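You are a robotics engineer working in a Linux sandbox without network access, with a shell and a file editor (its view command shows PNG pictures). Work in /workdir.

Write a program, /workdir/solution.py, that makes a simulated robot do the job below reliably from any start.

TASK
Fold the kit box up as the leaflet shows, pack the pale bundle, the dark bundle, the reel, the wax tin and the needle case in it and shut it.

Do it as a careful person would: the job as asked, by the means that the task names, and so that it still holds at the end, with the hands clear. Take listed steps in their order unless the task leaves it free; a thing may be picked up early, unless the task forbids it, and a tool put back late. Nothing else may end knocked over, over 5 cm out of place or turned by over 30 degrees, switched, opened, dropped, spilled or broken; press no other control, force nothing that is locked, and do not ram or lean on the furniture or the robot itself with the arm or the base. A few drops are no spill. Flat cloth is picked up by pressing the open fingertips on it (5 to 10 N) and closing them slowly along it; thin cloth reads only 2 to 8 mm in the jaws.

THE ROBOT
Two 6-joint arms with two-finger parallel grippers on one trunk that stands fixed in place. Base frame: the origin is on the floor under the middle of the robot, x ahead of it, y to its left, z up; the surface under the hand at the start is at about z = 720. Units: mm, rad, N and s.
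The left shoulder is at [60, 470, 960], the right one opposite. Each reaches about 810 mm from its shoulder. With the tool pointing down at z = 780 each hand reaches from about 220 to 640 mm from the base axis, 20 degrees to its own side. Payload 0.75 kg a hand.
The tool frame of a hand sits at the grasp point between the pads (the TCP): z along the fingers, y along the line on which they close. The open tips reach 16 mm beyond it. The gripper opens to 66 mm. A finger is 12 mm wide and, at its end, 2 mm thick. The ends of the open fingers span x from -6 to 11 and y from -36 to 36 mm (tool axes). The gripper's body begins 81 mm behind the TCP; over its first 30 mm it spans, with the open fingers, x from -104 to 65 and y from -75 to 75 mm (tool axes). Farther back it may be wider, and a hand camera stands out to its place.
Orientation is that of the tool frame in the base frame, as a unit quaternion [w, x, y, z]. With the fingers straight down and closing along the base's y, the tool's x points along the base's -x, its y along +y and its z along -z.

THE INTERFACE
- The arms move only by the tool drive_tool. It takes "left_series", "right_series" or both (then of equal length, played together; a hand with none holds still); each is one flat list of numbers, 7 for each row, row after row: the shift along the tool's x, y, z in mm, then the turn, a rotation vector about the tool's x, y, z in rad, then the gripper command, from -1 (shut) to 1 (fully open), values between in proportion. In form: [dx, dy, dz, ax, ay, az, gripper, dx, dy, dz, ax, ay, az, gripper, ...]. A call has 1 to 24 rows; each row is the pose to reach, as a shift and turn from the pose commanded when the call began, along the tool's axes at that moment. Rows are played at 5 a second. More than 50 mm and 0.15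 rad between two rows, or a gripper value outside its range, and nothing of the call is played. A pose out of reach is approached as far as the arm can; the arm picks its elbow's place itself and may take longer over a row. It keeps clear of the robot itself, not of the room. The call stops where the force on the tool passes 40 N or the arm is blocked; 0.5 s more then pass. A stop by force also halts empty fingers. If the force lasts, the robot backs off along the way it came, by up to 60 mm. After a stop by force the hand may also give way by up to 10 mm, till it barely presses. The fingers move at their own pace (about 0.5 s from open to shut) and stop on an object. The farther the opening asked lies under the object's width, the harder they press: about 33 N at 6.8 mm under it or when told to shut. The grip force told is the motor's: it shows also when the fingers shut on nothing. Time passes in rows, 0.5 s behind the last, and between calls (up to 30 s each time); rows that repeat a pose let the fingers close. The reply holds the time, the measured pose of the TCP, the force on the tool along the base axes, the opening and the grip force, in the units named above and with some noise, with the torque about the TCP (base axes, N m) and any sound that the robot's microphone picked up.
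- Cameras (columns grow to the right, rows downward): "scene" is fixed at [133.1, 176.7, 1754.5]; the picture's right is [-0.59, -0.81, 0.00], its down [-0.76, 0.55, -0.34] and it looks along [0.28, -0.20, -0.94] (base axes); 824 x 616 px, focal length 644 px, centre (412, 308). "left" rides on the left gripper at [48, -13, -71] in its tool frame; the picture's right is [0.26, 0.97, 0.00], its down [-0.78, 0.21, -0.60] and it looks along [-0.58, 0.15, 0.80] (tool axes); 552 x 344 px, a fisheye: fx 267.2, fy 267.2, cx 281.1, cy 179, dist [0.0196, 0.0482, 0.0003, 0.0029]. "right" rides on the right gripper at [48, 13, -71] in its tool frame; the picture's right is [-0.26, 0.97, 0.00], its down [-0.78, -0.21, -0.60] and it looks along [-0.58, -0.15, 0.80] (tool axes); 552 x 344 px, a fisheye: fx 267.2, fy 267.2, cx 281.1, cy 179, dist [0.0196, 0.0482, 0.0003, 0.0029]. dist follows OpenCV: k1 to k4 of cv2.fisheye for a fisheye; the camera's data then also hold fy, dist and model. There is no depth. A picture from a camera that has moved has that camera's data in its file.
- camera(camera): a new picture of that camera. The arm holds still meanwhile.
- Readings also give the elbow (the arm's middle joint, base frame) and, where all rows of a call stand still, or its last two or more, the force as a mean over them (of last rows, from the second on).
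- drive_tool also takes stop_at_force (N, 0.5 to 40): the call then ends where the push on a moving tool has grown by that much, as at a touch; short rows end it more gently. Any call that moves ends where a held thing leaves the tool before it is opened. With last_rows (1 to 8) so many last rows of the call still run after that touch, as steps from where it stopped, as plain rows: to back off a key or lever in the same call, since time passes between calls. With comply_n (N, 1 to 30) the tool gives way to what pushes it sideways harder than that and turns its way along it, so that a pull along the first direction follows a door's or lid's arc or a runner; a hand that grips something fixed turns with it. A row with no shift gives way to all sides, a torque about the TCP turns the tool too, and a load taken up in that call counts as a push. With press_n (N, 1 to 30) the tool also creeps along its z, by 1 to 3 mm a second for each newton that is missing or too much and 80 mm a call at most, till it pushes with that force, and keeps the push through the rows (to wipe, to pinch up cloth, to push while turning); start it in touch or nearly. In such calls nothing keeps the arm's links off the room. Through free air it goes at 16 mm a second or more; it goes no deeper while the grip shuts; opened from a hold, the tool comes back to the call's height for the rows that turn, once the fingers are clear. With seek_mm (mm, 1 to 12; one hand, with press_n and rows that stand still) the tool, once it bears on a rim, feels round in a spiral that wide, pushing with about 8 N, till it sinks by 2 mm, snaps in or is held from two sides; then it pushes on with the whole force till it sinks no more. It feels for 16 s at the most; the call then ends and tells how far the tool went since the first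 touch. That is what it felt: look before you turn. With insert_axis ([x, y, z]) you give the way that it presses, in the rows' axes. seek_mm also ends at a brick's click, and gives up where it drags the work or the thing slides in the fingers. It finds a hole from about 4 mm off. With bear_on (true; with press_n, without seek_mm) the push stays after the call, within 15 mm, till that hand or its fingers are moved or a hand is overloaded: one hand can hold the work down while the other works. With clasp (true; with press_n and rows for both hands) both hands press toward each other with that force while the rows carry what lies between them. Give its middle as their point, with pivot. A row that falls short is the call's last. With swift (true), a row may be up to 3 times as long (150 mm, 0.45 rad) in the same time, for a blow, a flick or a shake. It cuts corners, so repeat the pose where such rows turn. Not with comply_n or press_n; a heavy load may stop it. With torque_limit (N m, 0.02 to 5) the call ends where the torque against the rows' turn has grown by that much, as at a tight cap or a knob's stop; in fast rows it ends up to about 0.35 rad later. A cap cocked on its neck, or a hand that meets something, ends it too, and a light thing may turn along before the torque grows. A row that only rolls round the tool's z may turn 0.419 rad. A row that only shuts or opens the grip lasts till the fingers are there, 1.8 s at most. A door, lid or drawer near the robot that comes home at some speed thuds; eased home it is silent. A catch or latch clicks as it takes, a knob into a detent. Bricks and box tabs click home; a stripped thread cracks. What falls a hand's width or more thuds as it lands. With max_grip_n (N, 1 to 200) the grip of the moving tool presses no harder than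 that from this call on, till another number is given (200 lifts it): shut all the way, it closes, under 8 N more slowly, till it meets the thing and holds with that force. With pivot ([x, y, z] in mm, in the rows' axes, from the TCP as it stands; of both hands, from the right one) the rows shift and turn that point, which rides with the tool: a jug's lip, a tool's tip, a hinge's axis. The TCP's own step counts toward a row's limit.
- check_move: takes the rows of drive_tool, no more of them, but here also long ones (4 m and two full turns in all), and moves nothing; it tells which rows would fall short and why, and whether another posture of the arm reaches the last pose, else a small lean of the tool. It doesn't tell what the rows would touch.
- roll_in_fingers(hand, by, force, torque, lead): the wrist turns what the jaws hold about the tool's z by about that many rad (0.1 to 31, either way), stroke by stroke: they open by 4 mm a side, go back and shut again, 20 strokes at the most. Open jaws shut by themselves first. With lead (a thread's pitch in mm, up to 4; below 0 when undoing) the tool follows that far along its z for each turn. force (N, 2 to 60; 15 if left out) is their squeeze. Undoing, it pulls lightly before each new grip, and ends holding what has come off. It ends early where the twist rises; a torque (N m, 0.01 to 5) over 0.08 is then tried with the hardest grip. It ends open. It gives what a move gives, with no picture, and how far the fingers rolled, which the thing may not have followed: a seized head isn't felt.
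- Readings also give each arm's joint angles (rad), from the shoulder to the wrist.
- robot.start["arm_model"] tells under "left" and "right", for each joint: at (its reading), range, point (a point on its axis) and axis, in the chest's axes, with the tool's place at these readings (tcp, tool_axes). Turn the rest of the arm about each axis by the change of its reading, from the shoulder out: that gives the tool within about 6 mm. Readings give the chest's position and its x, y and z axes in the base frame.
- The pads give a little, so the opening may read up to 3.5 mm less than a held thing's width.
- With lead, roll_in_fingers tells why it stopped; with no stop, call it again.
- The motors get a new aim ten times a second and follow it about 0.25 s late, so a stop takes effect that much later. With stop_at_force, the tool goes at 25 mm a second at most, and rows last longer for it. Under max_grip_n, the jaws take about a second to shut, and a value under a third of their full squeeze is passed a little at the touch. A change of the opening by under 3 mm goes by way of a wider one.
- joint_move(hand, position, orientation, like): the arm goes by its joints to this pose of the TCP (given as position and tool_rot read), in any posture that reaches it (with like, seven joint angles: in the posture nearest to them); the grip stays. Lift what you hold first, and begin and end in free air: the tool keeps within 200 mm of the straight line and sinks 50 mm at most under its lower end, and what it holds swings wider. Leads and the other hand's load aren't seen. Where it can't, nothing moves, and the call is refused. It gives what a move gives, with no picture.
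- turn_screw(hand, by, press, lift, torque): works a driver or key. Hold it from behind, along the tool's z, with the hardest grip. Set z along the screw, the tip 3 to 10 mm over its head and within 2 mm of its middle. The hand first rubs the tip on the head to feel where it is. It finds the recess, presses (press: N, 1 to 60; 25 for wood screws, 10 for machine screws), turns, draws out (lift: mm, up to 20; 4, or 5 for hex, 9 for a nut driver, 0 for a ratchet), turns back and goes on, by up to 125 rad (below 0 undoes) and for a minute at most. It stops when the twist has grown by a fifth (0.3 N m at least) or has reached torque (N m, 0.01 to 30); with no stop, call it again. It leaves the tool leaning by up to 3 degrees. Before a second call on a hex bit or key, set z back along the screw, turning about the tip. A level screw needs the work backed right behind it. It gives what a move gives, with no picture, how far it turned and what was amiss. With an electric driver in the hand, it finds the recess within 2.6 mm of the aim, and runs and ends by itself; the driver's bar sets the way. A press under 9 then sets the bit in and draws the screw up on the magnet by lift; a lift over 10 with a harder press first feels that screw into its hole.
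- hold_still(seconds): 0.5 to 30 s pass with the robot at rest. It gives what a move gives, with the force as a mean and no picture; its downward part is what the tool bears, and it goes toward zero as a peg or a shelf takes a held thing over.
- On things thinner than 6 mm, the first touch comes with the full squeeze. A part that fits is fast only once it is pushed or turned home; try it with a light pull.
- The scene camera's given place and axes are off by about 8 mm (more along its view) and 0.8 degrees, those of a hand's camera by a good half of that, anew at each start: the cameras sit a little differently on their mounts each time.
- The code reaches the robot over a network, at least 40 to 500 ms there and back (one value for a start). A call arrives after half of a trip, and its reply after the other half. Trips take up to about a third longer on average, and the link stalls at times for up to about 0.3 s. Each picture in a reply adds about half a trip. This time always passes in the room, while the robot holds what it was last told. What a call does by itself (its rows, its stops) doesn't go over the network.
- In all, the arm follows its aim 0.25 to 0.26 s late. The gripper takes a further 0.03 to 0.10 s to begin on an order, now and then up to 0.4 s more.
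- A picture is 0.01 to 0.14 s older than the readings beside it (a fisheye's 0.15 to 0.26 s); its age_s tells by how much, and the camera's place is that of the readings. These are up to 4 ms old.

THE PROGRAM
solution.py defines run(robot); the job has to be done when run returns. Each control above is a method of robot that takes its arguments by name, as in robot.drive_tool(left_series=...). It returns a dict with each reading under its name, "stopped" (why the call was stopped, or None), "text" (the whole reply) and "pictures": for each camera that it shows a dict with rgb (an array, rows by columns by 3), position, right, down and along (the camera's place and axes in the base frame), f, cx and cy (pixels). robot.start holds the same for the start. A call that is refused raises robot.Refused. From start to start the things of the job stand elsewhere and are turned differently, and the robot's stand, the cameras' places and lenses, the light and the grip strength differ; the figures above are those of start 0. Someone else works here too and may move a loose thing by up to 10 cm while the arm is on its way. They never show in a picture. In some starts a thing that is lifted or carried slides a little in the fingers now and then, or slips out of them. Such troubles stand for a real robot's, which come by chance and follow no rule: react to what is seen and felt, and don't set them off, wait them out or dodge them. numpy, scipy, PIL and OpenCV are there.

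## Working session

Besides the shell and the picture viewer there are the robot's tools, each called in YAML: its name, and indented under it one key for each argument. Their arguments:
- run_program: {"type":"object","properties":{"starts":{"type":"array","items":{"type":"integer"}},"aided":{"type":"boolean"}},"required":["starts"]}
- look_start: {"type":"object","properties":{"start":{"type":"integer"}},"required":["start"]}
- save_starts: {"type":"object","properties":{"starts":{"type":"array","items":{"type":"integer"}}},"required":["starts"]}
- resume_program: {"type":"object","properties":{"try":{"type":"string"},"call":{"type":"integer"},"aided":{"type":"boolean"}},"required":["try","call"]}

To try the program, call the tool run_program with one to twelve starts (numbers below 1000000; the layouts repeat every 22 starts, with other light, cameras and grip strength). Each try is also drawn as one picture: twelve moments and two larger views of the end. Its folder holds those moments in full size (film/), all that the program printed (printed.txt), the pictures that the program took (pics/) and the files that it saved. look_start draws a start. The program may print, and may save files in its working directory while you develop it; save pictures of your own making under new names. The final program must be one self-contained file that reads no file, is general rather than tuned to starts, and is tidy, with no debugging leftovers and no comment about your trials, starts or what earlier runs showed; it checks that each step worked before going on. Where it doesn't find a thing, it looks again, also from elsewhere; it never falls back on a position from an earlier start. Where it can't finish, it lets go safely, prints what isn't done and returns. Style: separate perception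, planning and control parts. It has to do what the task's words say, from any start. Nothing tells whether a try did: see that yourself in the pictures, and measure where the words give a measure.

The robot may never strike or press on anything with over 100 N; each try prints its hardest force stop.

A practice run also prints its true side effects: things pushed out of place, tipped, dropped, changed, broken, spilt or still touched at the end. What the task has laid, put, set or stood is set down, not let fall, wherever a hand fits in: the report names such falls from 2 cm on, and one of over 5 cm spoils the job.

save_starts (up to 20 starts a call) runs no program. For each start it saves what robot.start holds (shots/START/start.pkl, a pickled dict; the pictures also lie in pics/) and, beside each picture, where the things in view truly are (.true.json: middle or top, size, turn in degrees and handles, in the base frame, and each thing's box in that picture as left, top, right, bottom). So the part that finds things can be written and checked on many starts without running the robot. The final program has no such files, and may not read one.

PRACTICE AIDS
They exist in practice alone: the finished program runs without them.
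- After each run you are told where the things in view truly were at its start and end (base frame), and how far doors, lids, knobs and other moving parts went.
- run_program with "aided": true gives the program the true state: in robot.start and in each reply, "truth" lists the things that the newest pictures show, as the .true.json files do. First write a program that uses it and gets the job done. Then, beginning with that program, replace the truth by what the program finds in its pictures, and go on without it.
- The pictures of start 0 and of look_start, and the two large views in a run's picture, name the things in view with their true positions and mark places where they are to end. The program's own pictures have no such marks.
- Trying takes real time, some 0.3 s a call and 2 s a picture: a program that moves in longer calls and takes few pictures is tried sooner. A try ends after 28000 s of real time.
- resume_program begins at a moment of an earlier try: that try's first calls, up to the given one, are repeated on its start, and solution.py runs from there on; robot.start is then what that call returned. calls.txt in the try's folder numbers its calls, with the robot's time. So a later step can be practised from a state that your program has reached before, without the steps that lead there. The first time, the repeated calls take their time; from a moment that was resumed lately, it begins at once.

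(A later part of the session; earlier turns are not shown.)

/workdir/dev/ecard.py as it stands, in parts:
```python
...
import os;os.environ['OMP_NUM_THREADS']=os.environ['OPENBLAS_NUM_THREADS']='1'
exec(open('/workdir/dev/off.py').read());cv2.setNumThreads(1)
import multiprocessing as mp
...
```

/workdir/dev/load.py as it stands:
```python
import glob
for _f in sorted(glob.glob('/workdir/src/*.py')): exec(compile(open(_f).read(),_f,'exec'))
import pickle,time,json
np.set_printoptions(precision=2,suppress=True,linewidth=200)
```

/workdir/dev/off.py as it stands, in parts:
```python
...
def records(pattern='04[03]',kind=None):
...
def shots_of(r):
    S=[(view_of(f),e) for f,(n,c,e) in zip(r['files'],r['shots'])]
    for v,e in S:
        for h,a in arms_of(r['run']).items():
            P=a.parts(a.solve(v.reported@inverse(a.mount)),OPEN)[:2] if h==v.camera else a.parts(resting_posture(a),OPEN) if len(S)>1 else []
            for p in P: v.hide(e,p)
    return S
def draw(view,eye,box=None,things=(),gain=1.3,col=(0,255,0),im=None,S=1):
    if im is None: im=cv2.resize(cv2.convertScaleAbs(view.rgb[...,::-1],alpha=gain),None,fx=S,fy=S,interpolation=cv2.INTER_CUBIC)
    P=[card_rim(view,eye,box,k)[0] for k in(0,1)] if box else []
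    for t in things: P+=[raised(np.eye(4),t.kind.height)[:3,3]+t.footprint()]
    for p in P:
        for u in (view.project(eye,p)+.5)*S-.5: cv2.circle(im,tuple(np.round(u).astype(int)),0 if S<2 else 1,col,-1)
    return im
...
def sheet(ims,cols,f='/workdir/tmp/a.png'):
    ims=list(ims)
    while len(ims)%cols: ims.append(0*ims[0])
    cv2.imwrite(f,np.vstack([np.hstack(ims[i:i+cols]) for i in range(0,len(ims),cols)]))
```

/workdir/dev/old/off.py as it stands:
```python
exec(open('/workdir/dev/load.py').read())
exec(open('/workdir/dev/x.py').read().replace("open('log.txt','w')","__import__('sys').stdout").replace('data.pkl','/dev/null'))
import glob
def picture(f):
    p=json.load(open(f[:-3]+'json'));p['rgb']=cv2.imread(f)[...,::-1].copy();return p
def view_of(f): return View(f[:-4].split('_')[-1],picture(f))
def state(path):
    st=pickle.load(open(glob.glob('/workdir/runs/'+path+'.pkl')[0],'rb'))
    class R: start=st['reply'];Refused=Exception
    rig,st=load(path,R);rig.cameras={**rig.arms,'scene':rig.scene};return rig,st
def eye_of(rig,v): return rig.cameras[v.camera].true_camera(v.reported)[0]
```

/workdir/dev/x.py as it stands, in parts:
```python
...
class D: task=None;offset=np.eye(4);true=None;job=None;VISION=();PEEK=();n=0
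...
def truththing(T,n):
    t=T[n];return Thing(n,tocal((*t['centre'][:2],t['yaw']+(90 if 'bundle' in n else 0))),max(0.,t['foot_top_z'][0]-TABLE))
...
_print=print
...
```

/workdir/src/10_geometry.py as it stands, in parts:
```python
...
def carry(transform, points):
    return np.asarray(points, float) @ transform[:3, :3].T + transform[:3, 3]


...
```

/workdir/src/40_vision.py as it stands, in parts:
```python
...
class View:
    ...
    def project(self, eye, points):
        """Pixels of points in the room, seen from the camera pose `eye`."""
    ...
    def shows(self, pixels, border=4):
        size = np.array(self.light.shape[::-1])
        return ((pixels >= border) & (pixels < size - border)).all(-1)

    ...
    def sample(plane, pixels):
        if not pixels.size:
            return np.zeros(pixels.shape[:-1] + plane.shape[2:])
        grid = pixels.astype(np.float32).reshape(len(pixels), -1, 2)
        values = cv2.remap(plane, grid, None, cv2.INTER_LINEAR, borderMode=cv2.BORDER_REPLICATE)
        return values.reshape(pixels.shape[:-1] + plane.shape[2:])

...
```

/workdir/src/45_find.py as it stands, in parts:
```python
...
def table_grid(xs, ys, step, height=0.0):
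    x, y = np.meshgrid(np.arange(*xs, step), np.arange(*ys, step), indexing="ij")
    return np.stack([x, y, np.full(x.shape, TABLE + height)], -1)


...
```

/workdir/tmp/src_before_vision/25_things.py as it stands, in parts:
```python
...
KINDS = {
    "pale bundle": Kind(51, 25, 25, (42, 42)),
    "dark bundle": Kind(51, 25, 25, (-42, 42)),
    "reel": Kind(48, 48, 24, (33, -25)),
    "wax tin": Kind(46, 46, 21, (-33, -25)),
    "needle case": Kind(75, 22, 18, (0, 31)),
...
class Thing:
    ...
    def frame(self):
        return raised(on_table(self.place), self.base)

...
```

```bash
cd /workdir; cat src/70_control.py src/80_fold.py
```

```text
# ======================================================================================
# Control: driving the arms
# ======================================================================================

Aim = namedtuple("Aim", "joints opening push")


class Drive:
    """One arm's commands. Its joints sag and stick, so each command leads the angles that are wanted."""

    SAG = np.radians(vec(0, 0.142, 0.12, 0, 0, 0))
    FRICTION = np.radians(vec(0.1, 0.3, 0.48, 0.2, 0.25, 0.22))
    LOAD_FRICTION = np.radians(vec(0, 0.075, 0, 0, 0, 0))
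    STIFFNESS = vec(60, 300, 300, 40, 50, 30)

    def __init__(self, arm, joints):
        self.arm = arm
        self.aim = Aim(joints, OPEN, NO_PUSH)
        self.command, self.known = None, False
        self.sense = np.zeros(6)
        self.trim = np.zeros((2, 6))

    def advance(self, goal):
        """The believed tool pose to command so that the arm comes to the next aim."""
        self.sense = np.clip(self.sense + (goal.joints - self.aim.joints) / np.radians(0.03), -1, 1)
        self.aim = goal
        frames = self.arm.links(goal.joints)
        weight = self.arm.weight(frames)
        lead = (0.85 * self.sense * (self.FRICTION + self.LOAD_FRICTION * abs(weight)) - self.SAG * weight
                + (self.trim[1] * (1 + self.sense) + self.trim[0] * (1 - self.sense)) / 2
                + self.arm.torques(frames, carry(frames[-1], TIP), goal.push) / self.STIFFNESS)
        return self.arm.links(goal.joints + lead)[-1]

    def lose_track(self, joints, tool):
        """After a stop the command lies about where the tool is."""
        self.aim, self.command, self.known = Aim(joints, self.aim.opening, NO_PUSH), tool, False

    def learn(self, joints, gain):
        """Take up what a free move fell short by."""
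        short = self.aim.joints - joints
        self.trim = np.clip(self.trim + gain * short * np.array([self.sense < -0.9, self.sense > 0.9]), -0.012, 0.012)


class Rig:
    """Both arms, moved in the room's true coordinates."""

    def __init__(self, robot):
        self.robot, self.reply, self.room = robot, robot.start, Room()
        self.clicks, self.laden = 0, None
        self.arms = {hand: Arm(hand, robot.start) for hand in HANDS}
        self.drives = {hand: Drive(arm, arm.solve(reported_pose(self.reply, hand))) for hand, arm in self.arms.items()}

    def joints(self, hand):
        return self.arms[hand].solve(reported_pose(self.reply, hand), self.drives[hand].aim.joints)

    def tool(self, hand):
        """Where the tool is."""
        return self.arms[hand].true_tool(self.joints(hand))

    def goal(self, hand):
        """Where the tool was last sent."""
        return self.arms[hand].true_tool(self.drives[hand].aim.joints)

    def lag(self, hand):
        return carry(self.tool(hand), TIP) - carry(self.goal(hand), TIP)

    def width(self, hand):
        return self.reply[hand + "_grip_width"]

    def anchor(self, hand):
        """Make the commanded pose known: rows are relative to it, and a stop changes it."""
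        drive = self.drives[hand]
        command = drive.advance(drive.aim._replace(joints=self.joints(hand), push=NO_PUSH))
        x, y, z, w = Rotation.from_matrix(command[:3, :3]).as_quat().tolist()
        try:
            self.reply = self.robot.joint_move(hand=hand, position=command[:3, 3].tolist(), orientation=[w, x, y, z],
                                               like=list(self.reply[hand + "_joint angles"]))
        except self.robot.Refused:
            return
        drive.command, drive.known = command, True

    def play(self, aims, **options):
        """Play each hand's aims, five a second."""
        rows = self._commands(aims)
        for first in range(0, len(rows), 24):
            series, before = {hand + "_series": [] for hand in aims}, {hand: self.drives[hand].command for hand in aims}
            for hand in aims:
                drive, origin = self.drives[hand], inverse(before[hand])
                for drive.command, opening in (row[hand] for row in rows[first:first + 24]):
                    step, grip = origin @ drive.command, np.clip(2 * opening / OPEN - 1, -1, 1)
                    series[hand + "_series"] += np.r_[step[:3, 3], rotation_vector(step[:3, :3]), grip].tolist()
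            try:
                self.reply = self.robot.drive_tool(**series, **options)
            except self.robot.Refused as refusal:
                for hand in aims:
                    self.drives[hand].lose_track(self.joints(hand), before[hand])
                raise Setback(f"a move was refused: {refusal}")
            self.clicks += self.reply["text"].count("click")
            if self.reply["stopped"] or "short by" in self.reply["text"]:
                for hand in HANDS:
                    self.drives[hand].lose_track(self.joints(hand), reported_pose(self.reply, hand))
                raise Setback(f"a move was cut short: {self.reply['stopped'] or 'out of reach'}")

    def _commands(self, aims):
        """Each row's commanded pose and opening for each hand; rows that would step too far are split."""
        last, rows = {hand: self.drives[hand].command for hand in aims}, []
        for k in range(max(len(series) for series in aims.values())):
            goals = {hand: series[min(k, len(series) - 1)] for hand, series in aims.items()}
            steps = {hand: inverse(last[hand]) @ self.drives[hand].advance(goal) for hand, goal in goals.items()}
            parts = 1 + int(max(max(np.linalg.norm(step[:3, 3]) / 47, np.linalg.norm(rotation_vector(step[:3, :3])) / 0.14)
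                                for step in steps.values()))
            rows += [{hand: (last[hand] @ part_of(steps[hand], (part + 1) / parts), goals[hand].opening) for hand in aims}
                     for part in range(parts)]
            last = {hand: rows[-1][hand][0] for hand in aims}
        return rows

    def line(self, hand, *steps):
        """Aims along straight lines through the steps."""
        arm, aims = self.arms[hand], [self.drives[hand].aim]
        for step in steps:
            last = aims[-1]
            previous = arm.true_tool(last.joints)
            start, shift = carry(previous, TIP), carry(step.tool, TIP) - carry(previous, TIP)
            rotation = rotation_vector(previous[:3, :3].T @ step.tool[:3, :3])
            opening = last.opening if step.opening is None else step.opening
            count = 1 + int(max(np.linalg.norm(shift) / step.pace, np.linalg.norm(rotation) / min(0.11, step.pace / 60),
                                np.linalg.norm(step.push - last.push) / 9))
            for share in np.arange(1, count + 1) / count:
                axes = previous[:3, :3] @ spin(rotation * share)
                aims.append(Aim(arm.joints_for(pose(axes, start + shift * share - axes @ TIP), aims[-1].joints),
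                                last.opening + (opening - last.opening) * share,
                                last.push + (step.push - last.push) * share))
        return aims[1:]

    def swing(self, hand, postures, opening):
        """Aims along straight lines in joint space."""
        arm, joints = self.arms[hand], [self.drives[hand].aim.joints]
        for posture in postures:
            tools = [arm.links(q)[-1] for q in np.linspace(joints[-1], posture, 13)]
            steps = [inverse(a) @ b for a, b in zip(tools, tools[1:])]
            rows = max(max(np.linalg.norm(step[:3, 3]) / 32, np.linalg.norm(rotation_vector(step[:3, :3])) / 0.1)
                       for step in steps)
            joints += list(np.linspace(joints[-1], posture, int(12 * rows) + 2)[1:])
        return [Aim(q, opening, NO_PUSH) for q in joints[1:]]

    def move(self, hand, *steps, **options):
        self.play({hand: self.line(hand, *steps)}, **options)

    def accept(self, hand):
        """Take where a hand has got to as where it was sent."""
        self.drives[hand].aim = self.drives[hand].aim._replace(joints=self.joints(hand))

    def body(self, hand):
        last = self.drives[hand].aim
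        return self.arms[hand].body(last.joints, last.opening)

    def travel(self, hand, posture, opening=None):
        """Go through free air to a posture."""
        if not self.drives[hand].known:
            self.anchor(hand)
        last = self.drives[hand].aim
        opening = last.opening if opening is None else opening
        if abs(posture - last.joints).max() > 1e-3 or opening != last.opening:
            route = plan_route(self.arms[hand], last.joints, posture, opening, self.room, self.body(other(hand)))
            self.play({hand: self.swing(hand, route, opening)})

    def approach(self, hand, tool, opening, height=70.0, gap=8.0):
        """Come from above to hover `gap` mm over a pose."""
        self.travel(hand, self.arms[hand].joints_for(raised(tool, height)), opening)
        self.move(hand, Step(raised(tool, gap), pace=16))
        self.settle(hand)

    def rise(self, hand, height=70.0):
        self.move(hand, Step(raised(self.tool(hand), 6), pace=6), Step(raised(self.tool(hand), height)))

    def retire(self, hand):
        self.travel(hand, resting_posture(self.arms[hand]))

    def settle(self, hand, within=0.7):
        """Bring a free hand to where it was sent."""
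        drive = self.drives[hand]
        for _ in range(4):
            if np.linalg.norm(self.lag(hand)) < within:
                break
            goal, joints = drive.aim, self.joints(hand)
            drive.learn(joints, 0.6)
            drive.aim = goal._replace(joints=joints)
            self.play({hand: [goal, goal]})

    def look(self, camera):
        if camera in HANDS:
            self.play({camera: [self.drives[camera].aim] * 2})
        return View(camera, self.robot.camera(camera=camera)["pictures"][camera])

    def withdraw(self):
        """After a setback: set down what is held, let go of the card and take both hands away."""
        hands = sorted(HANDS, key=lambda hand: -self.tool(hand)[2, 3])
        if self.laden:
            self._set_down()
        for hand in hands:
            if abs(self.joints(hand) - resting_posture(self.arms[hand])).max() > 0.1:
                with contextlib.suppress(Setback):
                    self._back_off(hand)
        for hand in hands:
            self.retire(hand)

    def _set_down(self):
        hand, self.laden = self.laden, None
        self.accept(hand)
        tool = self.tool(hand)
        for drop in np.arange(6, tool[2, 3] - TABLE - 16, 6):
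            if self.width(hand) < 10 or self.lag(hand)[2] > 8:
                break
            self.move(hand, Step(raised(tool, -drop), pace=6))

    def _back_off(self, hand):
        self.accept(hand)
        tool = raised(self.tool(hand), 2)
        away = raised(backed(tool, 45), 10)
        self.move(hand, Step(tool), *[Step(tool, opening=np.clip(self.width(hand) + 12, 24, OPEN))] * 4)
        self.move(hand, Step(away, pace=8), Step(raised(away, max(0, TABLE + 150 - away[2, 3]))))
# ======================================================================================
# Control: folding
# ======================================================================================

class Folder:
    """Works the card with both hands: mostly one holds it down while the other folds."""

    HOLD = 22.0

    def __init__(self, rig, eyes):
        self.rig, self.eyes, self.room = rig, eyes, rig.room
        self.front_hand = front_hand(self.box)
        self.lid_hand = other(self.front_hand)

    @property
    def box(self):
        return self.room.box

    def sparing_all(self, but=()):
        return self.room.sparing(name for name in self.box.standing() if name not in but)

    def on_card(self, hand, xs, ys):
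        return [step for x in xs for y in ys for step in pressing_poses(self.rig.arms[hand], self.box.point(x, y, THICK))]

    def press(self, hand, step, force):
        """Come down to a step, shut the fingers and stand them on the card."""
        rig = self.rig
        rig.approach(hand, step.tool, step.opening)
        if step.opening:
            rig.move(hand, Step(step.tool, pace=4), *[Step(step.tool, opening=0.0)] * 4)
        rig.move(hand, Step(step.tool, -2 * EZ, pace=4), Step(step.tool, -9 * EZ))
        rig.accept(hand)
        rig.move(hand, Step(raised(rig.tool(hand), -0.3), -force * EZ))

    def drag(self, place):
        """Slide the card over the table under a finger of each hand; the one that it turns about presses less."""
        rig, hands, room = self.rig, (self.front_hand, self.lid_hand), self.sparing_all()
        start, change = self.box.place.copy(), place_change(self.box.place, place)
        spots = (-40, 200) if not self.box.standing() else (10, 200) if self.box.folds["back"] < 8 else (-30, 50)
        motion = on_table(place) @ inverse(on_table(start))
        holds = [[step for step in self.on_card(hand, [0], [y]) if rig.arms[hand].margin(rig.arms[hand].joints_for(motion @ step.tool)) > 0.05]
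                 or self.on_card(hand, [0], [y]) for hand, y in zip(hands, spots)]
        first, second = plan_team(*(rig.arms[hand] for hand in hands), room, lambda step: [step], holds[1], holds[0])
        ways = np.array([np.linalg.norm((motion @ step.tool - step.tool)[:3, 3]) for step in (first, second)])
        count, aims = 2 + int((np.linalg.norm(change[:2]) + 3.5 * abs(change[2])) / 10), {}
        for hand, step, force in zip(hands, (first, second), 3 + 8 * ways / ways.max()):
            self.press(hand, step, force)
            held = inverse(on_table(start)) @ rig.goal(hand)
            tools = [on_table(start + change * share) @ held for share in np.linspace(0, 1, count)]
            aims[hand] = [Aim(rig.arms[hand].joints_for(b), 0.0, 4 * unit(carry(b, TIP) - carry(a, TIP)) - force * EZ)
                          for a, b in zip(tools, tools[1:])]
        self.box.place[:] = place
        rig.play(aims)
        for _ in range(4):
            lags = {hand: rig.lag(hand) * (1, 1, 0) for hand in hands}
            if max(np.linalg.norm(lag) for lag in lags.values()) < 5:
                break
            rig.play({hand: [rig.drives[hand].aim._replace(push=rig.drives[hand].aim.push - 0.3 * lag)] * 2
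                      for hand, lag in lags.items()})
        rig.play({hand: rig.line(hand, Step(raised(rig.tool(hand), 6), pace=6), Step(raised(rig.tool(hand), 70)))
                  for hand in hands})
        for hand in hands:
            rig.retire(hand)

    def stroke(self, hand, *steps):
        """Move one hand while the other, which holds the card down, leans against its push."""
        aims, held = self.rig.line(hand, *steps), self.rig.drives[other(hand)].aim
        counter = [held._replace(push=-0.5 * goal.push * (1, 1, 0) - self.HOLD * EZ) for goal in aims]
        self.rig.play({hand: aims, other(hand): counter})

    def follow(self, hand, steps, stages, sag=np.inf):
        """Play a stroke in stages, pushing harder or less hard by how far the hand trails or leads."""
        correction = np.zeros(3)
        for stage in np.array_split(np.arange(len(steps)), min(stages, len(steps))):
            self.stroke(hand, *[steps[k]._replace(push=steps[k].push + correction) for k in stage])
            if self.rig.lag(hand)[2] < -sag:
                raise Setback("the card does not give way")
            correction = np.clip(correction - vec(0.25, 0.25, 0.8) * self.rig.lag(hand), vec(-4, -4, -8), 4)

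    def team_up(self, hand, plan, holds, panels):
        """Bring one hand over the start of its stroke on these panels and the other to one of the holds; gives the style."""
        rig = self.rig
        style, hold = plan_team(rig.arms[hand], rig.arms[other(hand)], self.sparing_all(panels), plan, holds)
        self.press(other(hand), hold, self.HOLD)
        rig.approach(hand, plan(style)[0].tool, plan(style)[0].opening)
        return style

    def let_go(self, hand, opening=None):
        rig, holder = self.rig, other(hand)
        rig.rise(hand, 60)
        rig.retire(hand)
        if opening:
            rig.accept(holder)
            rig.move(holder, Step(rig.tool(holder)), *[Step(rig.tool(holder), opening=opening)] * 4)
        rig.rise(holder, 70)
        rig.retire(holder)

    def catch_edge(self, hand, style, crease, edge, steps):
        """Slide the outer pad over the table against an edge that lies flat, and carry that along the steps."""
        rig, touch = self.rig, hook_step(style, crease, edge, 0, 0)
        rig.move(hand, hook_step(style, crease, edge, 6, 0, -4 * EZ), hook_step(style, crease, edge, 6, 0, -11 * EZ))
        for shove in (8, 10, 12, 14, 16):
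            rig.accept(hand)
            self.stroke(hand, Step(shifted(rig.tool(hand), -1.5 * crease.out), -shove * crease.out - (6 if shove < 12 else 2) * EZ))
            if (rig.tool(hand) - touch.tool)[:3, 3] @ crease.out < 1.0:
                break
        offset = carry(rig.tool(hand), TIP) - carry(touch.tool, TIP)
        rig.accept(hand)
        self.stroke(hand, *[step._replace(tool=shifted(step.tool, offset)) for step in steps])
        self.stroke(hand, Step(raised(rig.goal(hand), 5), pace=12), hook_step(style, crease, edge, 10, 30)._replace(pace=12))

    def lift_edge(self, hand, name, offset, holds):
        """Raise a flat panel by its edge, `offset` along the card from its middle, till a finger fits under it."""
        def plan(style, catch=CATCHES[0]):
            crease = Crease(self.box, name, offset)
            return [hook_step(style, crease, crease.edge(), 6, 2)] + lift_steps(style, crease, catch)

        if self.box.folds[name] >= LIFTED:
            return
        style = self.team_up(hand, plan, holds, [name] + ears_of(name))
        for catch in CATCHES:
            if (crease := Crease(self.box, name, offset)).rest < LIFTED:
                self.catch_edge(hand, style, crease, crease.edge(), plan(style, catch)[1:])
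                self.eyes.glance(hand, name)
        self.let_go(hand)
        if self.box.folds[name] < LIFTED:
            raise Setback("the card's edge did not come up")

    def sweep(self, hand, name, offset, holds, angle, wait=0.0):
        """Carry a lifted panel over to this angle, keep it there for a while and let it spring back."""
        crease = Crease(self.box, name, offset)

        def plan(style):
            hook = hook_step(style, crease, crease.edge(), 6, max(2, crease.edge()[2] - TABLE - 14))
            return [hook] + [sweep_step(style, crease, value) for value in (70, 110, angle)]

        style = self.team_up(hand, plan, holds, [name] + ears_of(name))
        self.rig.move(hand, plan(style)[0])
        self.follow(hand, [sweep_step(style, crease, value) for value in [*np.linspace(crease.rest, angle, 12), *[angle] * 3]], 5)
        if wait:
            self.rig.robot.hold_still(seconds=wait)
        self.box.folds[name] = crease.rest = crease.rest_after(angle)
        back = [sweep_step(style, crease, value) for value in np.linspace(angle, crease.rest - 10, 5)[1:]]
        self.stroke(hand, *[step._replace(pace=10) for step in back[:-1]], back[-1]._replace(push=NO_PUSH))
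        self.let_go(hand)

    def fold_side(self, name):
        """The hold lies about in line with the lifting finger, or the card would turn."""
        hand, sign, again = self.front_hand, name[1], self.box.folds[name] > 60
        offset, x, y = (0, -45, 25) if self.box.faces_robot(sign) else (-25, -15, 0)
        self.lift_edge(hand, name, offset, self.on_card(self.lid_hand, [x * sign], [y]))
        self.sweep(hand, name, -30, self.on_card(self.lid_hand, (-45 * sign, -20 * sign), (15, 45)), 157 + 3 * again, 6 + 6 * again)

    def fold_wing(self, name):
        sign, again = name[1], self.box.folds[name] > 60
        if self.box.faces_robot(sign):
            self.lift_edge(self.front_hand, name, -18, self.on_card(self.lid_hand, [-45 * sign], (215, 225)))
        else:
            self.lift_edge(self.lid_hand, name, 25, self.on_card(self.front_hand, (-20 * sign, -45 * sign), (205, 220)))
        holds = self.on_card(self.front_hand, (-25 * sign, -50 * sign), (175, 195))
        self.sweep(self.lid_hand, name, 35, holds, 163, 3 + 9 * again)

    def fold_flap(self):
        """The flap is folded only so far that it will spring against the front wall and hold the lid shut."""
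        hand, holds = self.lid_hand, self.on_card(self.front_hand, [0], (160, 185))
        self.lift_edge(hand, "flap", 0, holds)
        self.sweep(hand, "flap", 0, holds, 103)

    def fold_ear(self, name):
        """One hand clamps the side wall, the other folds its ear."""
        side, back, again = PANELS[name].parent, name[0] == "back ear", self.box.folds[name] > 60
        hand, clamped = self.lid_hand if back else self.front_hand, self.box.folded({side: CLAMPED})
        overfold = 172 if back or again else 163
        holds = [step for y in (0, 14, 28) for step in clamping_poses(
            Crease(self.box, side), self.box.point(side[1] * SIDE_X, -y if back else y, THICK))]
        touched = [side, name] + [ear for ear in ears_of(side) if abs(self.box.folds[ear]) < 12]
        style = self.team_up(hand, lambda style: sum(ear_steps(style, clamped, name, overfold)[:2], []), holds, touched)
        circle, squeeze, retreat = ear_steps(style, clamped, name, overfold)
        self.follow(hand, circle, 3)
        self.box.folds[name] = 94.0
        self.stroke(hand, *squeeze, *squeeze[-1:] * (1 + 10 * back))
        self.stroke(hand, *retreat)
        self.let_go(hand, 40.0)

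    def raise_front(self):
        hand, crease = self.front_hand, Crease(self.box, "front")
        style = self.team_up(hand, lambda style: [hook_step(style, crease, self.box.edge(FRONT), 6, 2)]
                             + front_rise_steps(style, self.box), self.on_card(self.lid_hand, [0], (0, 25)), FRONT + EARS[:2])
        for catch in CATCHES:
            if self.box.edge(FRONT)[2] < TABLE + 10:
                steps = front_lift_steps(style, self.box, catch)
                self.catch_edge(hand, style, Crease(self.box, "front"), self.box.edge(FRONT), steps)
                self.eyes.glance(hand, "front")
        if (edge := self.box.edge(FRONT))[2] >= TABLE + 10:
            height = max(2, edge[2] - TABLE - 16)
            self.rig.move(hand, hook_step(style, crease, edge, 10, height + 25), hook_step(style, crease, edge, 6, height))
            steps = front_rise_steps(style, self.box)
            self.follow(hand, steps, 3)
            self.box.folds.update(zip(FRONT, (45.0, 5.0, 5.0)))
            self.stroke(hand, *[step._replace(push=NO_PUSH) for step in steps[-2::-1]], steps[0]._replace(push=NO_PUSH))
        self.let_go(hand)

    def roll_over(self):
        """Roll the inner wall over the front ears and push its tabs to their slots."""
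        rig, hand, box = self.rig, self.front_hand, self.box
        style = self.team_up(hand, lambda style: roll_up_steps(style, box) + roll_down_steps(style, box, 40),
                             self.on_card(other(hand), [0], (45, 60)), FRONT + EARS[:2] + [("tab", s) for s in SIGNS])
        self.follow(hand, roll_up_steps(style, box), 3)
        radius = 39.5 + rig.lag(hand) @ box.way(0, sind(66), cosd(66))
        self.follow(hand, roll_down_steps(style, box, radius), 6)
        for step in roll_home_steps(style, box):
            self.stroke(hand, step, step)
        box.folds.update(dict.fromkeys(FRONT + SIDES + EARS[:2], 89.5))
        rig.accept(hand)
        self.stroke(hand, Step(shifted(rig.tool(hand), box.way(0, 8)), pace=3))
        self.let_go(hand)

    def seat_tabs(self):
        """Press on the ridge till the tabs click home."""
        rig, hand = self.rig, self.front_hand
        self.press(hand, easiest_step(rig.arms[hand], self.room, ridge_poses(self.box)), 12)
        for force in (18, 24):
            rig.move(hand, *[Step(rig.goal(hand), -force * EZ)] * 2)
        rig.rise(hand)
        rig.retire(hand)

    def lift_lid(self):
        """Crease the back wall, so that the lid stays off the table."""
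        rig, hand = self.rig, self.lid_hand
        style = self.team_up(hand, lambda style: flap_steps(style, self.box), self.on_card(self.front_hand, [0], (-40, -20, 0)),
                             ["flap"] + BACK + WINGS)
        over, around, grip, *steps = flap_steps(style, self.box)
        rig.move(hand, over, around, *[grip] * 4)
        self.box.folds.update(back=19.0, lid=10.0)
        self.follow(hand, steps, 4, 9)
        self.stroke(hand, *steps[-2:-5:-1])
        self.stroke(hand, *[steps[-4]._replace(opening=50.0)] * 3)
        self.let_go(hand)

    def shut_lid(self):
        """One hand brings the lid over; the other holds the box, then guides the flap in behind the front wall."""
        rig, hand, holder, box = self.rig, self.lid_hand, self.front_hand, self.box
        arm, helper = rig.arms[hand], rig.arms[holder]

        def plan(style):
            return raising_steps(style, box) + [lid_step(style, box, (90, 80))]

        style = easiest(arm, self.room, plan, SHUTTING_STYLES)
        for _ in range(2):
            tuck = easiest_step(helper, self.room, tucking_poses(box), stroke_body(arm, plan(style)[-1:]))
            style = easiest(arm, self.room, plan, SHUTTING_STYLES, stroke_body(helper, [tuck]))
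        hold = max(ridge_poses(box, 40), key=lambda step: np.trace(step.tool[:3, :3].T @ tuck.tool[:3, :3]))
        steps = raising_steps(style, box)
        self.press(holder, hold, 18)
        rig.approach(hand, shifted(steps[0].tool, box.way(0, 50)), 0.0, 30, 0)
        box.folds.update(back=60.0, lid=30.0)
        for step in steps:
            rig.move(hand, step)
            if np.linalg.norm(rig.lag(hand)) > 18:
                raise Setback("the lid does not rise freely")
        rig.move(holder, Step(shifted(rig.tool(holder), box.way(0, -3, 6)), pace=6), Step(shifted(hold.tool, box.way(0, -45, 10))))
        rig.move(hand, lid_step(style, box, (90, 62)), lid_step(style, box, (90, 70)))
        self._tuck_flap(style, tuck.tool)
        for lid, force in ((85, 5), (90, 6), (90, 12)):
            rig.move(hand, *[lid_step(style, box, (90, lid), force)] * 2)
        box.folds.update(back=89.0, lid=92.0, flap=87.0)
        rig.move(hand, Step(raised(lid_step(style, box, (90, 90)).tool, 12), pace=4))
        rig.rise(hand, 70)
        rig.retire(hand)
        rig.retire(holder)

    def _tuck_flap(self, style, tuck):
        rig, hand, holder, box = self.rig, self.lid_hand, self.front_hand, self.box
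        rig.move(holder, Step(shifted(tuck, box.way(0, -42, 4))))
        rig.settle(holder)
        extra = np.zeros(2)
        for gap, force in ((24, 1), (16, 2), (8, 3), (0, 4), (0, 4)):
            push = box.way(0, force + extra[0], extra[1])
            rig.play({hand: rig.line(hand, lid_step(style, box, (90, 70), 1.5 + force)),
                      holder: rig.line(holder, Step(shifted(tuck, box.way(0, -gap, 7.5)), push, pace=5))})
            extra = np.clip(extra - vec(0.15 * rig.lag(holder) @ box.way(0, 1), 0.2 * rig.lag(holder)[2]), 0, 3)
        rig.move(holder, Step(tuck, box.way(0, 4 + extra[0] / 2, -10), pace=3))
        if tucked := rig.lag(holder) @ box.way(0, 1) > -3:
            for lid in (75, 80):
                rig.move(hand, lid_step(style, box, (90, lid), 5))
            tucked = rig.lag(hand)[2] < 4.5
        rig.move(holder, Step(shifted(rig.tool(holder), box.way(0, -6, 5)), pace=5), Step(shifted(rig.tool(holder), box.way(0, -70, 30))))
        if not tucked:
            self._let_lid_up(style)
            raise Setback("the flap does not go in behind the front wall")

    def _let_lid_up(self, style):
        """Go back with the lid and the back wall as they spring up."""
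        self.rig.move(self.lid_hand, *[lid_step(style, self.box, folds, 0) for folds in ((88, 58), (75, 48), (58, 42), (45, 35))])
```

```bash
cd /workdir; cat dev/ecard.py tmp/v2.py dev/ed.py; cat > tmp/v5.py <<'E'
exec(open('/workdir/dev/off.py').read())
R=records('04[03]','thing')
_print(len(R))
k=int(sys.argv[1]);st=int(sys.argv[2]);ims=[]
for r in R[k::st][:12]:
    D.offset=r['offset'];(v,e),=shots_of(r);n=r['what']
    t=[truththing(r['T'],n)] if n in r['T'] else []
    im=draw(v,e,None,[],gain=1.0)
    cv2.putText(im,r['id']+' '+n,(5,15),0,.5,(0,255,255),1);ims.append(im)
sheet(ims,3)
E
python3 tmp/v5.py 0 17
```

```text
"ecard.py N(shots) step [ids]"
import os;os.environ['OMP_NUM_THREADS']=os.environ['OPENBLAS_NUM_THREADS']='1'
exec(open('/workdir/dev/off.py').read());cv2.setNumThreads(1)
import multiprocessing as mp
P=dict(x=3,y=.6,yaw=1.5,starts=(0,),w=(14,10,6,4,3));P.update(eval('dict(%s)'%os.environ.get('P','')))
n=int(sys.argv[1]);R=[r for r in records(os.environ.get('RUNS','04[034]'),'card') if len(r['shots'])==n and r['true'] and (n>1 or r['what'] and r['what'][0] in FOLD_RANGES)]
R=[r for r in R if r['id'] in sys.argv[3:]] if sys.argv[3:] else [r for r in R if __import__('re').search(os.environ.get('TASK',''),r['task'])][::int(sys.argv[2])]
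def one(r):
    t0=time.process_time();S=shots_of(r);old=Box(*r['box']);t=Box(*r['true']);mode=os.environ.get('MODE','');g=np.random.default_rng(len(r['task'])+int(r['id'].split('.')[-1]))
    if 'roll' in r['task'] and old.latched(): old.folds.update(dict.fromkeys(SIDES+EARS[:2],89.5))
    if 'p' in mode: old.place+=g.uniform(-1,1,3)*(50,50,15)
    if 'f' in mode: old.folds.update({k:g.uniform(*FOLD_RANGES[k]) for k in r['what'] if k in FOLD_RANGES})
    if n==1 and 'front' in r['what']: r['what']=['front'];t.folds.update(front=t.folds['front']+.54*t.folds['ridge']+.46*t.folds['inner'],ridge=old.folds['ridge'],inner=old.folds['inner'])
    t.folds['inner']=t.folds['ridge']=(t.folds['inner']+t.folds['ridge'])/2;old.folds['inner']=old.folds['ridge']=(old.folds['inner']+old.folds['ridge'])/2
    f=CardFit(S,old,r['what']);b=f.search() if n>1 else f.track()
    return r['id'],r['task'],r['what'],t,b,f.box(f.coarse),time.process_time()-t0,f.score(CardFit(S,t,r['what']).expected)-f.score(f.coarse)
with mp.Pool(2) as p: O=p.map(one,R,1)
pickle.dump([(i,k,w,t.__dict__,b.__dict__,c.__dict__) for i,k,w,t,b,c,*_ in O],open('/workdir/tmp/ecard.pkl','wb'))
E={};shown=0;lim=float(os.environ.get('LIM',3))
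for i,task,what,t,b,c,cpu,ds in O:
    d=place_change(t.place,b.place)
    if n==1: y=PANELS[what[0]].hinge[1];d[:2]=(b.point(0,y)-t.point(0,y))[:2]
    E.setdefault('place',[]).append(d);bad={}
    for k in FOLD_RANGES:
        e=b.folds[k]-t.folds[k]
        if n==1 and k not in what: continue
        if k in what or abs(t.folds[k])>2: E.setdefault((k if isinstance(k,str) else k[0])+('*' if k in what else ''),[]).append(e)
        if abs(e)>lim*(2.5 if k in('ridge','inner') else 1): bad[k]=e
    if (bad or abs(d[:2]).max()>lim or abs(d[2])>lim/3 or sys.argv[3:]) and (shown:=shown+1)<int(os.environ.get('MAX',25)): _print(i,task[:20],'%.1fs'%cpu,d.round(1),'ds %d'%ds,' '.join(f'{short(k)} {t.folds[k]:.0f}>{c.folds[k]:.0f}>{b.folds[k]:.0f}' for k in (bad if not sys.argv[3:] else {**bad,**{k:0 for k in what}})))
for k,v in sorted(E.items()): v=np.array(v);_print(f'{k:11s}',len(v),'mean',v.mean(0).round(1),'sd',v.std(0).round(1),'p95',np.percentile(abs(v),95,axis=0).round(1),'max',abs(v).max(0).round(1))
_print('bad',shown,'cpu',np.mean([o[6] for o in O]).round(1))
exec(open('/workdir/dev/off.py').read())
R={r['id']:r for r in records()};ims=[]
for i in sys.argv[1:]:
    r=R[i];b=Box(*r['true'])
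    for v,e in shots_of(r): ims.append(crop(v,e,draw(v,e,None,gain=1.5),b.point(0,40,20)))
sheet(ims,3)
def _p(f): return f if '/' in f else f'/workdir/src/{f}.py'
def sub(f,a,b):
    f=_p(f);s=open(f).read();assert s.count(a)==1,(f,a,s.count(a));open(f,'w').write(s.replace(a,b))
def between(f,a,b,new):
    f=_p(f);s=open(f).read();i=s.index(a);j=s.index(b,i+1) if b else len(s);open(f,'w').write(s[:i]+new+s[j:])
207
```

View /workdir/tmp/a.png

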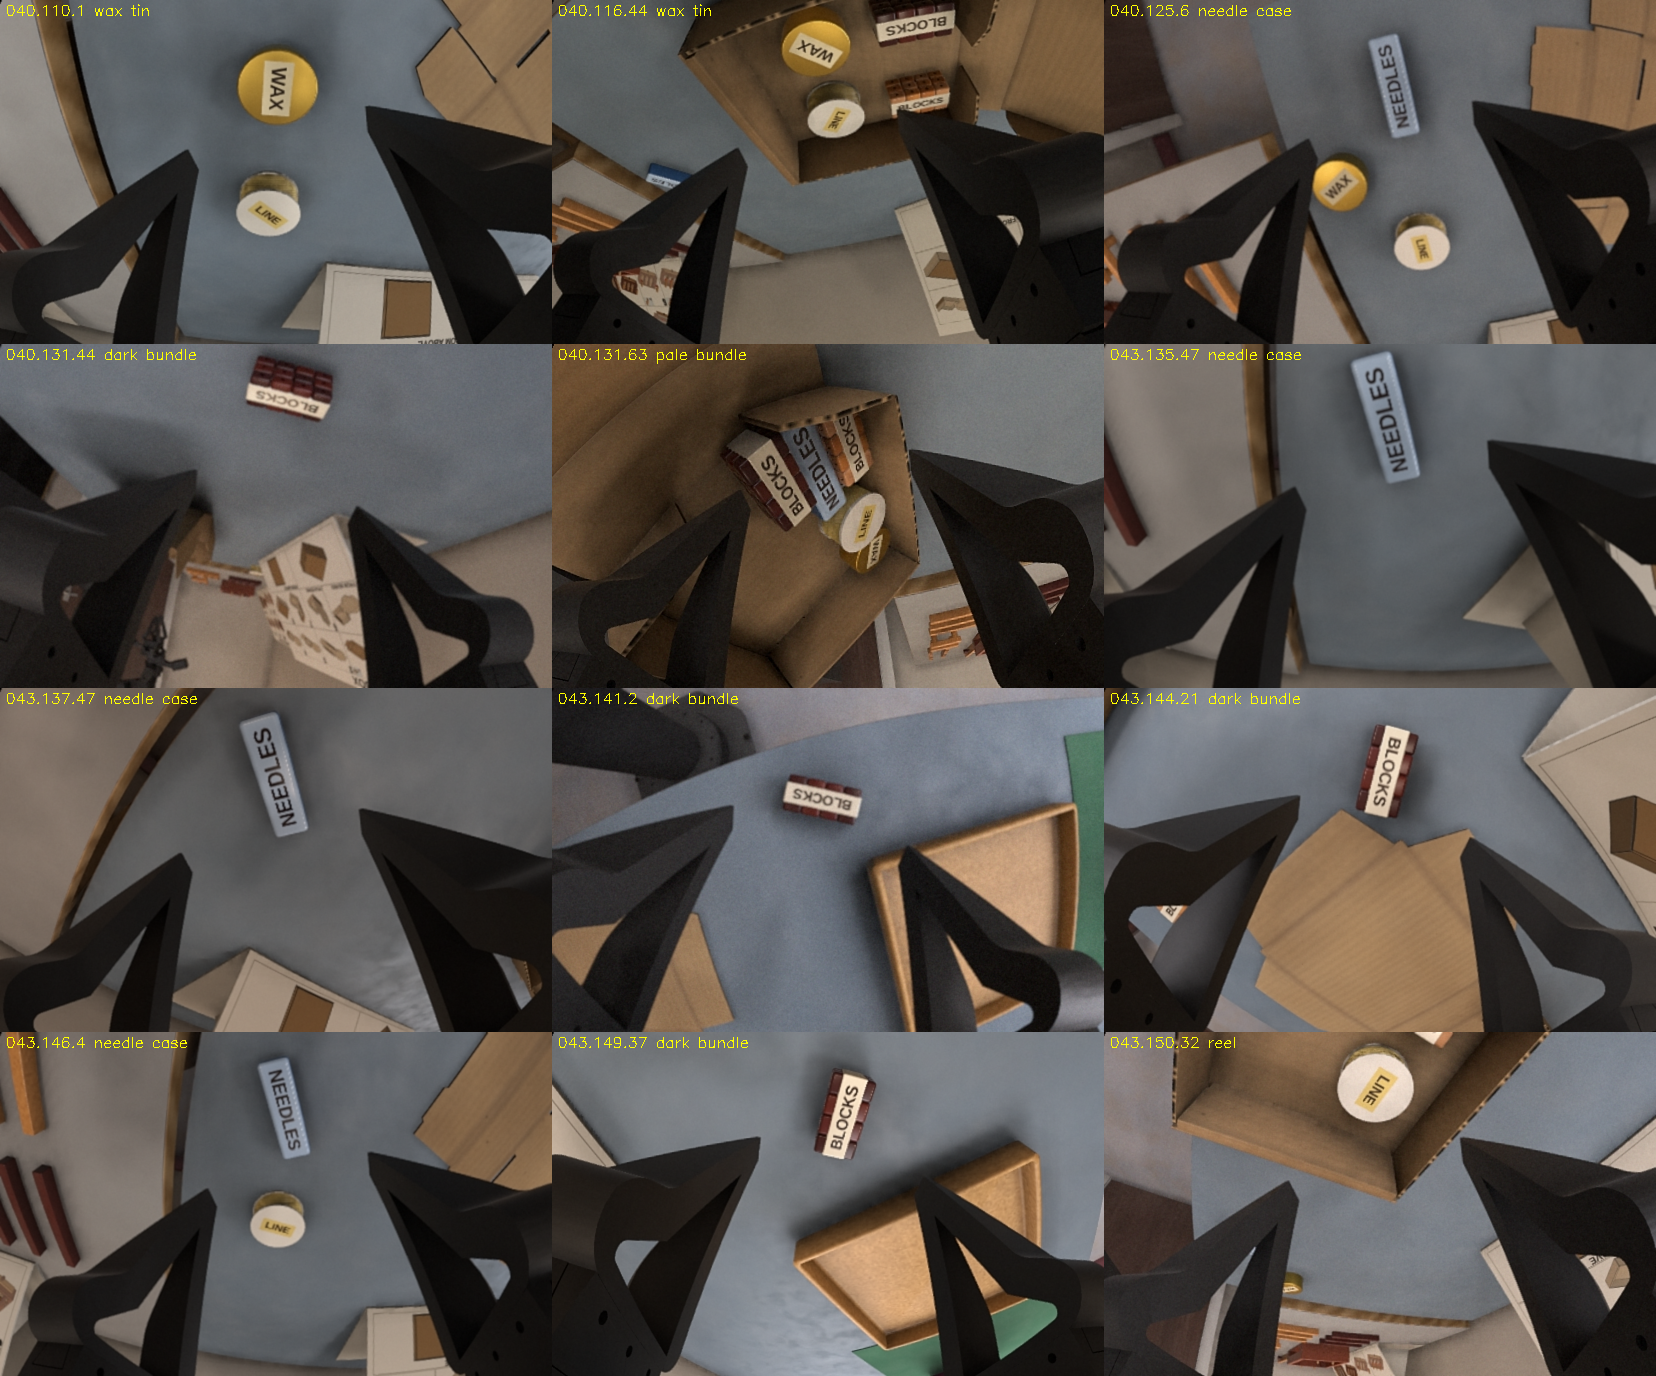

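```bash
cd /workdir; cat > tmp/v6.py <<'E'
exec(open('/workdir/dev/off.py').read())
R=records('04[03]','thing');rows=[]
for n in KINDS:
    ims=[];acc=[]
    for r in R:
        if r['what']!=n or n not in r['T']: continue
        D.offset=r['offset'];(v,e),=shots_of(r);t=truththing(r['T'],n)
        g=table_grid((-45,45),(-45,45),.5,0);g[...,2]=t.kind.height;P=carry(t.frame(),g)
        im=v.sample(v.rgb,v.project(e,P));ims.append(im)
    _print(n,len(ims),r['T'].get(n))
    rows+=[np.uint8(np.clip(i[...,::-1]*1.1,0,255)) for i in ims[::max(1,len(ims)//8)][:8]+[np.median(ims,axis=0)]]
sheet(rows,9)
E
python3 tmp/v6.py | cut -c1-400
```

```text
pale bundle 50 {'name': 'pale bundle', 'centre': [418.0, -12.0, 735.0], 'size': [25.0, 51.0, 25.0], 'yaw': 179.0, 'tilt': 0, 'foot_top_z': [723.0, 748.0]}
dark bundle 46 {'name': 'dark bundle', 'centre': [338.0, -8.0, 735.0], 'size': [25.0, 51.0, 25.0], 'yaw': 177.0, 'tilt': 0, 'foot_top_z': [723.0, 748.0]}
reel 32 {'name': 'reel', 'centre': [413.0, -81.0, 735.0], 'size': [48.0, 48.0, 24.0], 'yaw': -130.0, 'tilt': 0, 'foot_top_z': [723.0, 747.0]}
wax tin 37 {'name': 'wax tin', 'centre': [349.0, -77.0, 733.0], 'size': [46.0, 46.0, 21.0], 'yaw': 108.0, 'tilt': 0, 'foot_top_z': [723.0, 744.0]}
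needle case 42 {'name': 'needle case', 'centre': [378.0, -23.0, 732.0], 'size': [75.0, 22.0, 18.0], 'yaw': -90.0, 'tilt': 0, 'foot_top_z': [723.0, 741.0]}
```

View /workdir/tmp/a.png

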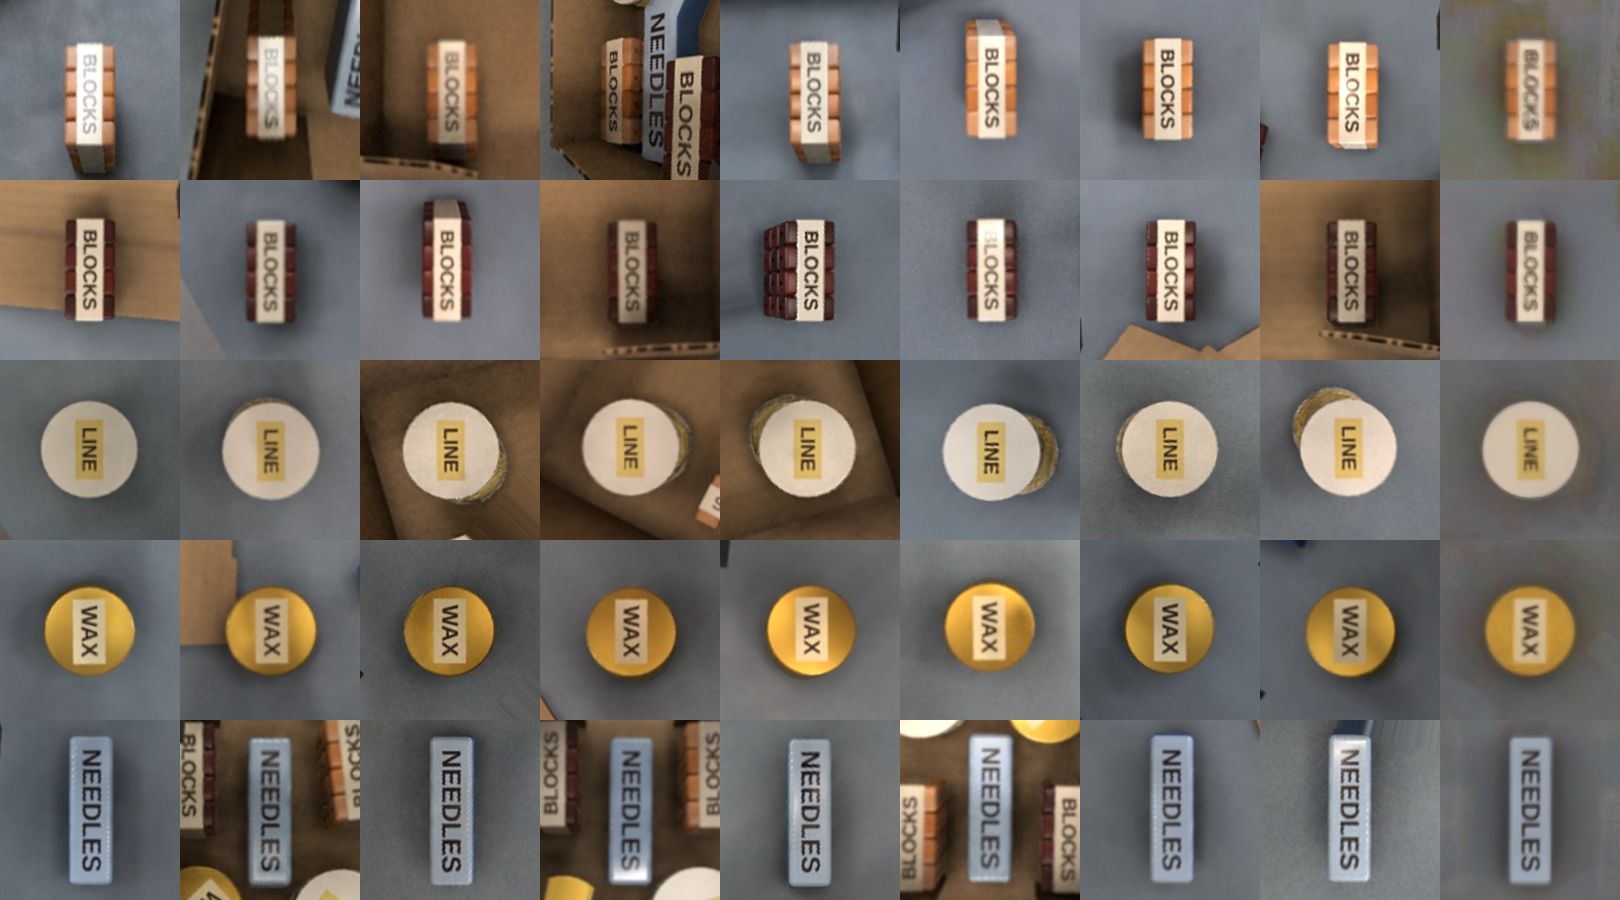

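```bash
cd /workdir; grep -H -E "not in the jaws|tilt [0-9]+$|thing.*tilt|not where it was|does not stay|thud" runs/04[03]*/log.txt | grep -v roll_over | cut -c1-210 | head -30; echo; grep -H -B1 -A1 "left the tool" runs/04[03]*/log.txt | grep -E "carry|Setback \((pack|put)" | cut -c1-200 | head -20; cat > tmp/v7.py <<'E'
exec(open('/workdir/dev/off.py').read())
R=records('04[03]','things');rows=[]
for n in KINDS:
    ims=[];sc=[]
    for r in R:
        if n not in r['T']: continue
        D.offset=r['offset'];t=truththing(r['T'],n)
        g=table_grid((-45,45),(-45,45),.5,0);g[...,2]=t.kind.height;P=carry(t.frame(),g)
        for v,e in shots_of(r):
            u=v.project(e,P)
            if v.shows(u[90,90]) and v.sample(v.clear,u)[90,90]>.5: (sc if v.camera=='scene' else ims).append(v.sample(v.rgb,u))
    rows+=[np.uint8(np.clip(i[...,::-1]*1.1,0,255)) for i in ims[::len(ims)//6][:6]+sc[::len(sc)//3][:3]]
sheet(rows,9)
E
python3 tmp/v7.py
```

```text
runs/040_start116/log.txt:    lift_lid   l [  1.  194.  191.8] lag [-3.7 -0.7 -8.5] F [ -7   8 -13] w 2.0 | H [-0.8  1.7  2.7] #916 flap=39 tilt 2
runs/040_start116/log.txt:    lift_lid   l [  6.4 139.9 219.6] lag [ 1.7  3.7 -5.9] F [-13  20 -19] w 2.0 | H [1.2 2.6 6.9] #918 flap=25 inner=102 ridge=77 beR=78 back=23 tilt 5
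runs/040_start116/log.txt:>> Setback (pack the pale bundle): the pale bundle is not in the jaws
runs/040_start116/log.txt:>> Setback (pack the pale bundle): the pale bundle is not in the jaws
runs/040_start116/log.txt:>> Setback (pack the pale bundle): the pale bundle is not in the jaws
runs/040_start126/log.txt:  thing wax tin [ 500.3 -309.1   14.2] 0.0 tilt 7
runs/040_start126/log.txt:  thing wax tin [ 500.3 -309.1   14.2] 0.0 tilt 7
runs/040_start127/log.txt:>> Setback (put the reel aside): the reel is not in the jaws
runs/040_start131/log.txt:    lift_lid   l [  0.4 192.5 190.3] lag [ -4.3  -2.1 -10. ] F [ -5   4 -11] w 2.0 | H [-1.2  2.5  2.4] #855 flap=37 inner=92 ridge=87 tilt 2
runs/040_start131/log.txt:    lift_lid   l [  0.7 195.  188.9] lag [ -4.    0.2 -11. ] F [ -8   9 -13] w 2.0 | H [-0.6  2.   3. ] #924 flap=38 lid=52 back=23 tilt 2
runs/040_start131/log.txt:    lift_lid   l [  0.2 192.5 190.7] lag [-4.5 -2.3 -9.2] F [-10   9 -14] w 2.0 | H [-0.3  0.7  2.4] #992 flap=38 lid=49 back=26 tilt 2
runs/040_start131/log.txt:>> Setback (pack the pale bundle): the pale bundle is not in the jaws
runs/040_start131/log.txt:  thing pale bundle [ 349.  -342.1  -80. ] 131.0 tilt 79 local [ -21.1 -264.5]
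runs/040_start131/log.txt:  thing dark bundle [ 393. -345.  -80.] 161.0 tilt 78 local [  22.6 -258.6]
runs/040_start131/log.txt:  thing reel [ 308.  -327.1  -41. ] 159.0 tilt 79 local [ -64.3 -258. ]
runs/040_start131/log.txt:  thing wax tin [ 274.  -313.1  150. ] 185.0 tilt 74 local [-100.4 -251.1]
runs/040_start131/log.txt:  thing needle case [ 367.  -338.1  -17. ] 145.0 tilt 78 local [  -4.3 -257. ]
runs/040_start131/log.txt:  thing pale bundle [ 384. -295.  -67.] 134.0 tilt 81 local [   3.7 -211.4]
runs/040_start131/log.txt:  thing pale bundle [ 302.9 -216.1   70. ] 3.0 tilt 58 local [ -91.4 -150.2]
runs/040_start131/log.txt:  thing pale bundle [ 304.9 -215.1   77. ] 3.0 tilt 51 local [ -89.7 -148.9]
runs/040_start131/log.txt:  thing pale bundle [ 299.9 -213.1   86. ] 3.0 tilt 47 local [ -95.  -147.9]
runs/040_start131/log.txt:  thing pale bundle [ 298.9 -214.1   90. ] 3.0 tilt 42 local [ -95.8 -149.1]
runs/040_start131/log.txt:  thing pale bundle [ 297.9 -214.1   90. ] 3.0 tilt 42 local [ -96.7 -149.3]
runs/043_start135/log.txt:>> Setback (pack the pale bundle): the pale bundle is not in the jaws
runs/043_start137/log.txt:>> Setback (pack the dark bundle): the dark bundle is not in the jaws
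runs/043_start141/log.txt:>> Setback (pack the reel): the reel is not in the jaws
runs/043_start141/log.txt:    shut_lid   l [ -0.1  45.4 141.1] lag [-0.1  4.   3.8] F [-11  16   9] w 0.0 | H [ 5.  -4.4 -3.4] #1084 lid=58 back=71 tilt 1
runs/043_start141/log.txt:    shut_lid   l [ -0.8  43.8 142.7] lag [-0.8  2.4  5.4] F [-14  18   9] w 0.0 | H [ 5.7 -6.1 -4.3] #1119 lid=59 back=71 tilt 2
runs/043_start141/log.txt:>> Setback (pack the wax tin): the wax tin is not in the jaws
runs/043_start152/log.txt:>> Setback (pack the wax tin): the wax tin is not in the jaws
```

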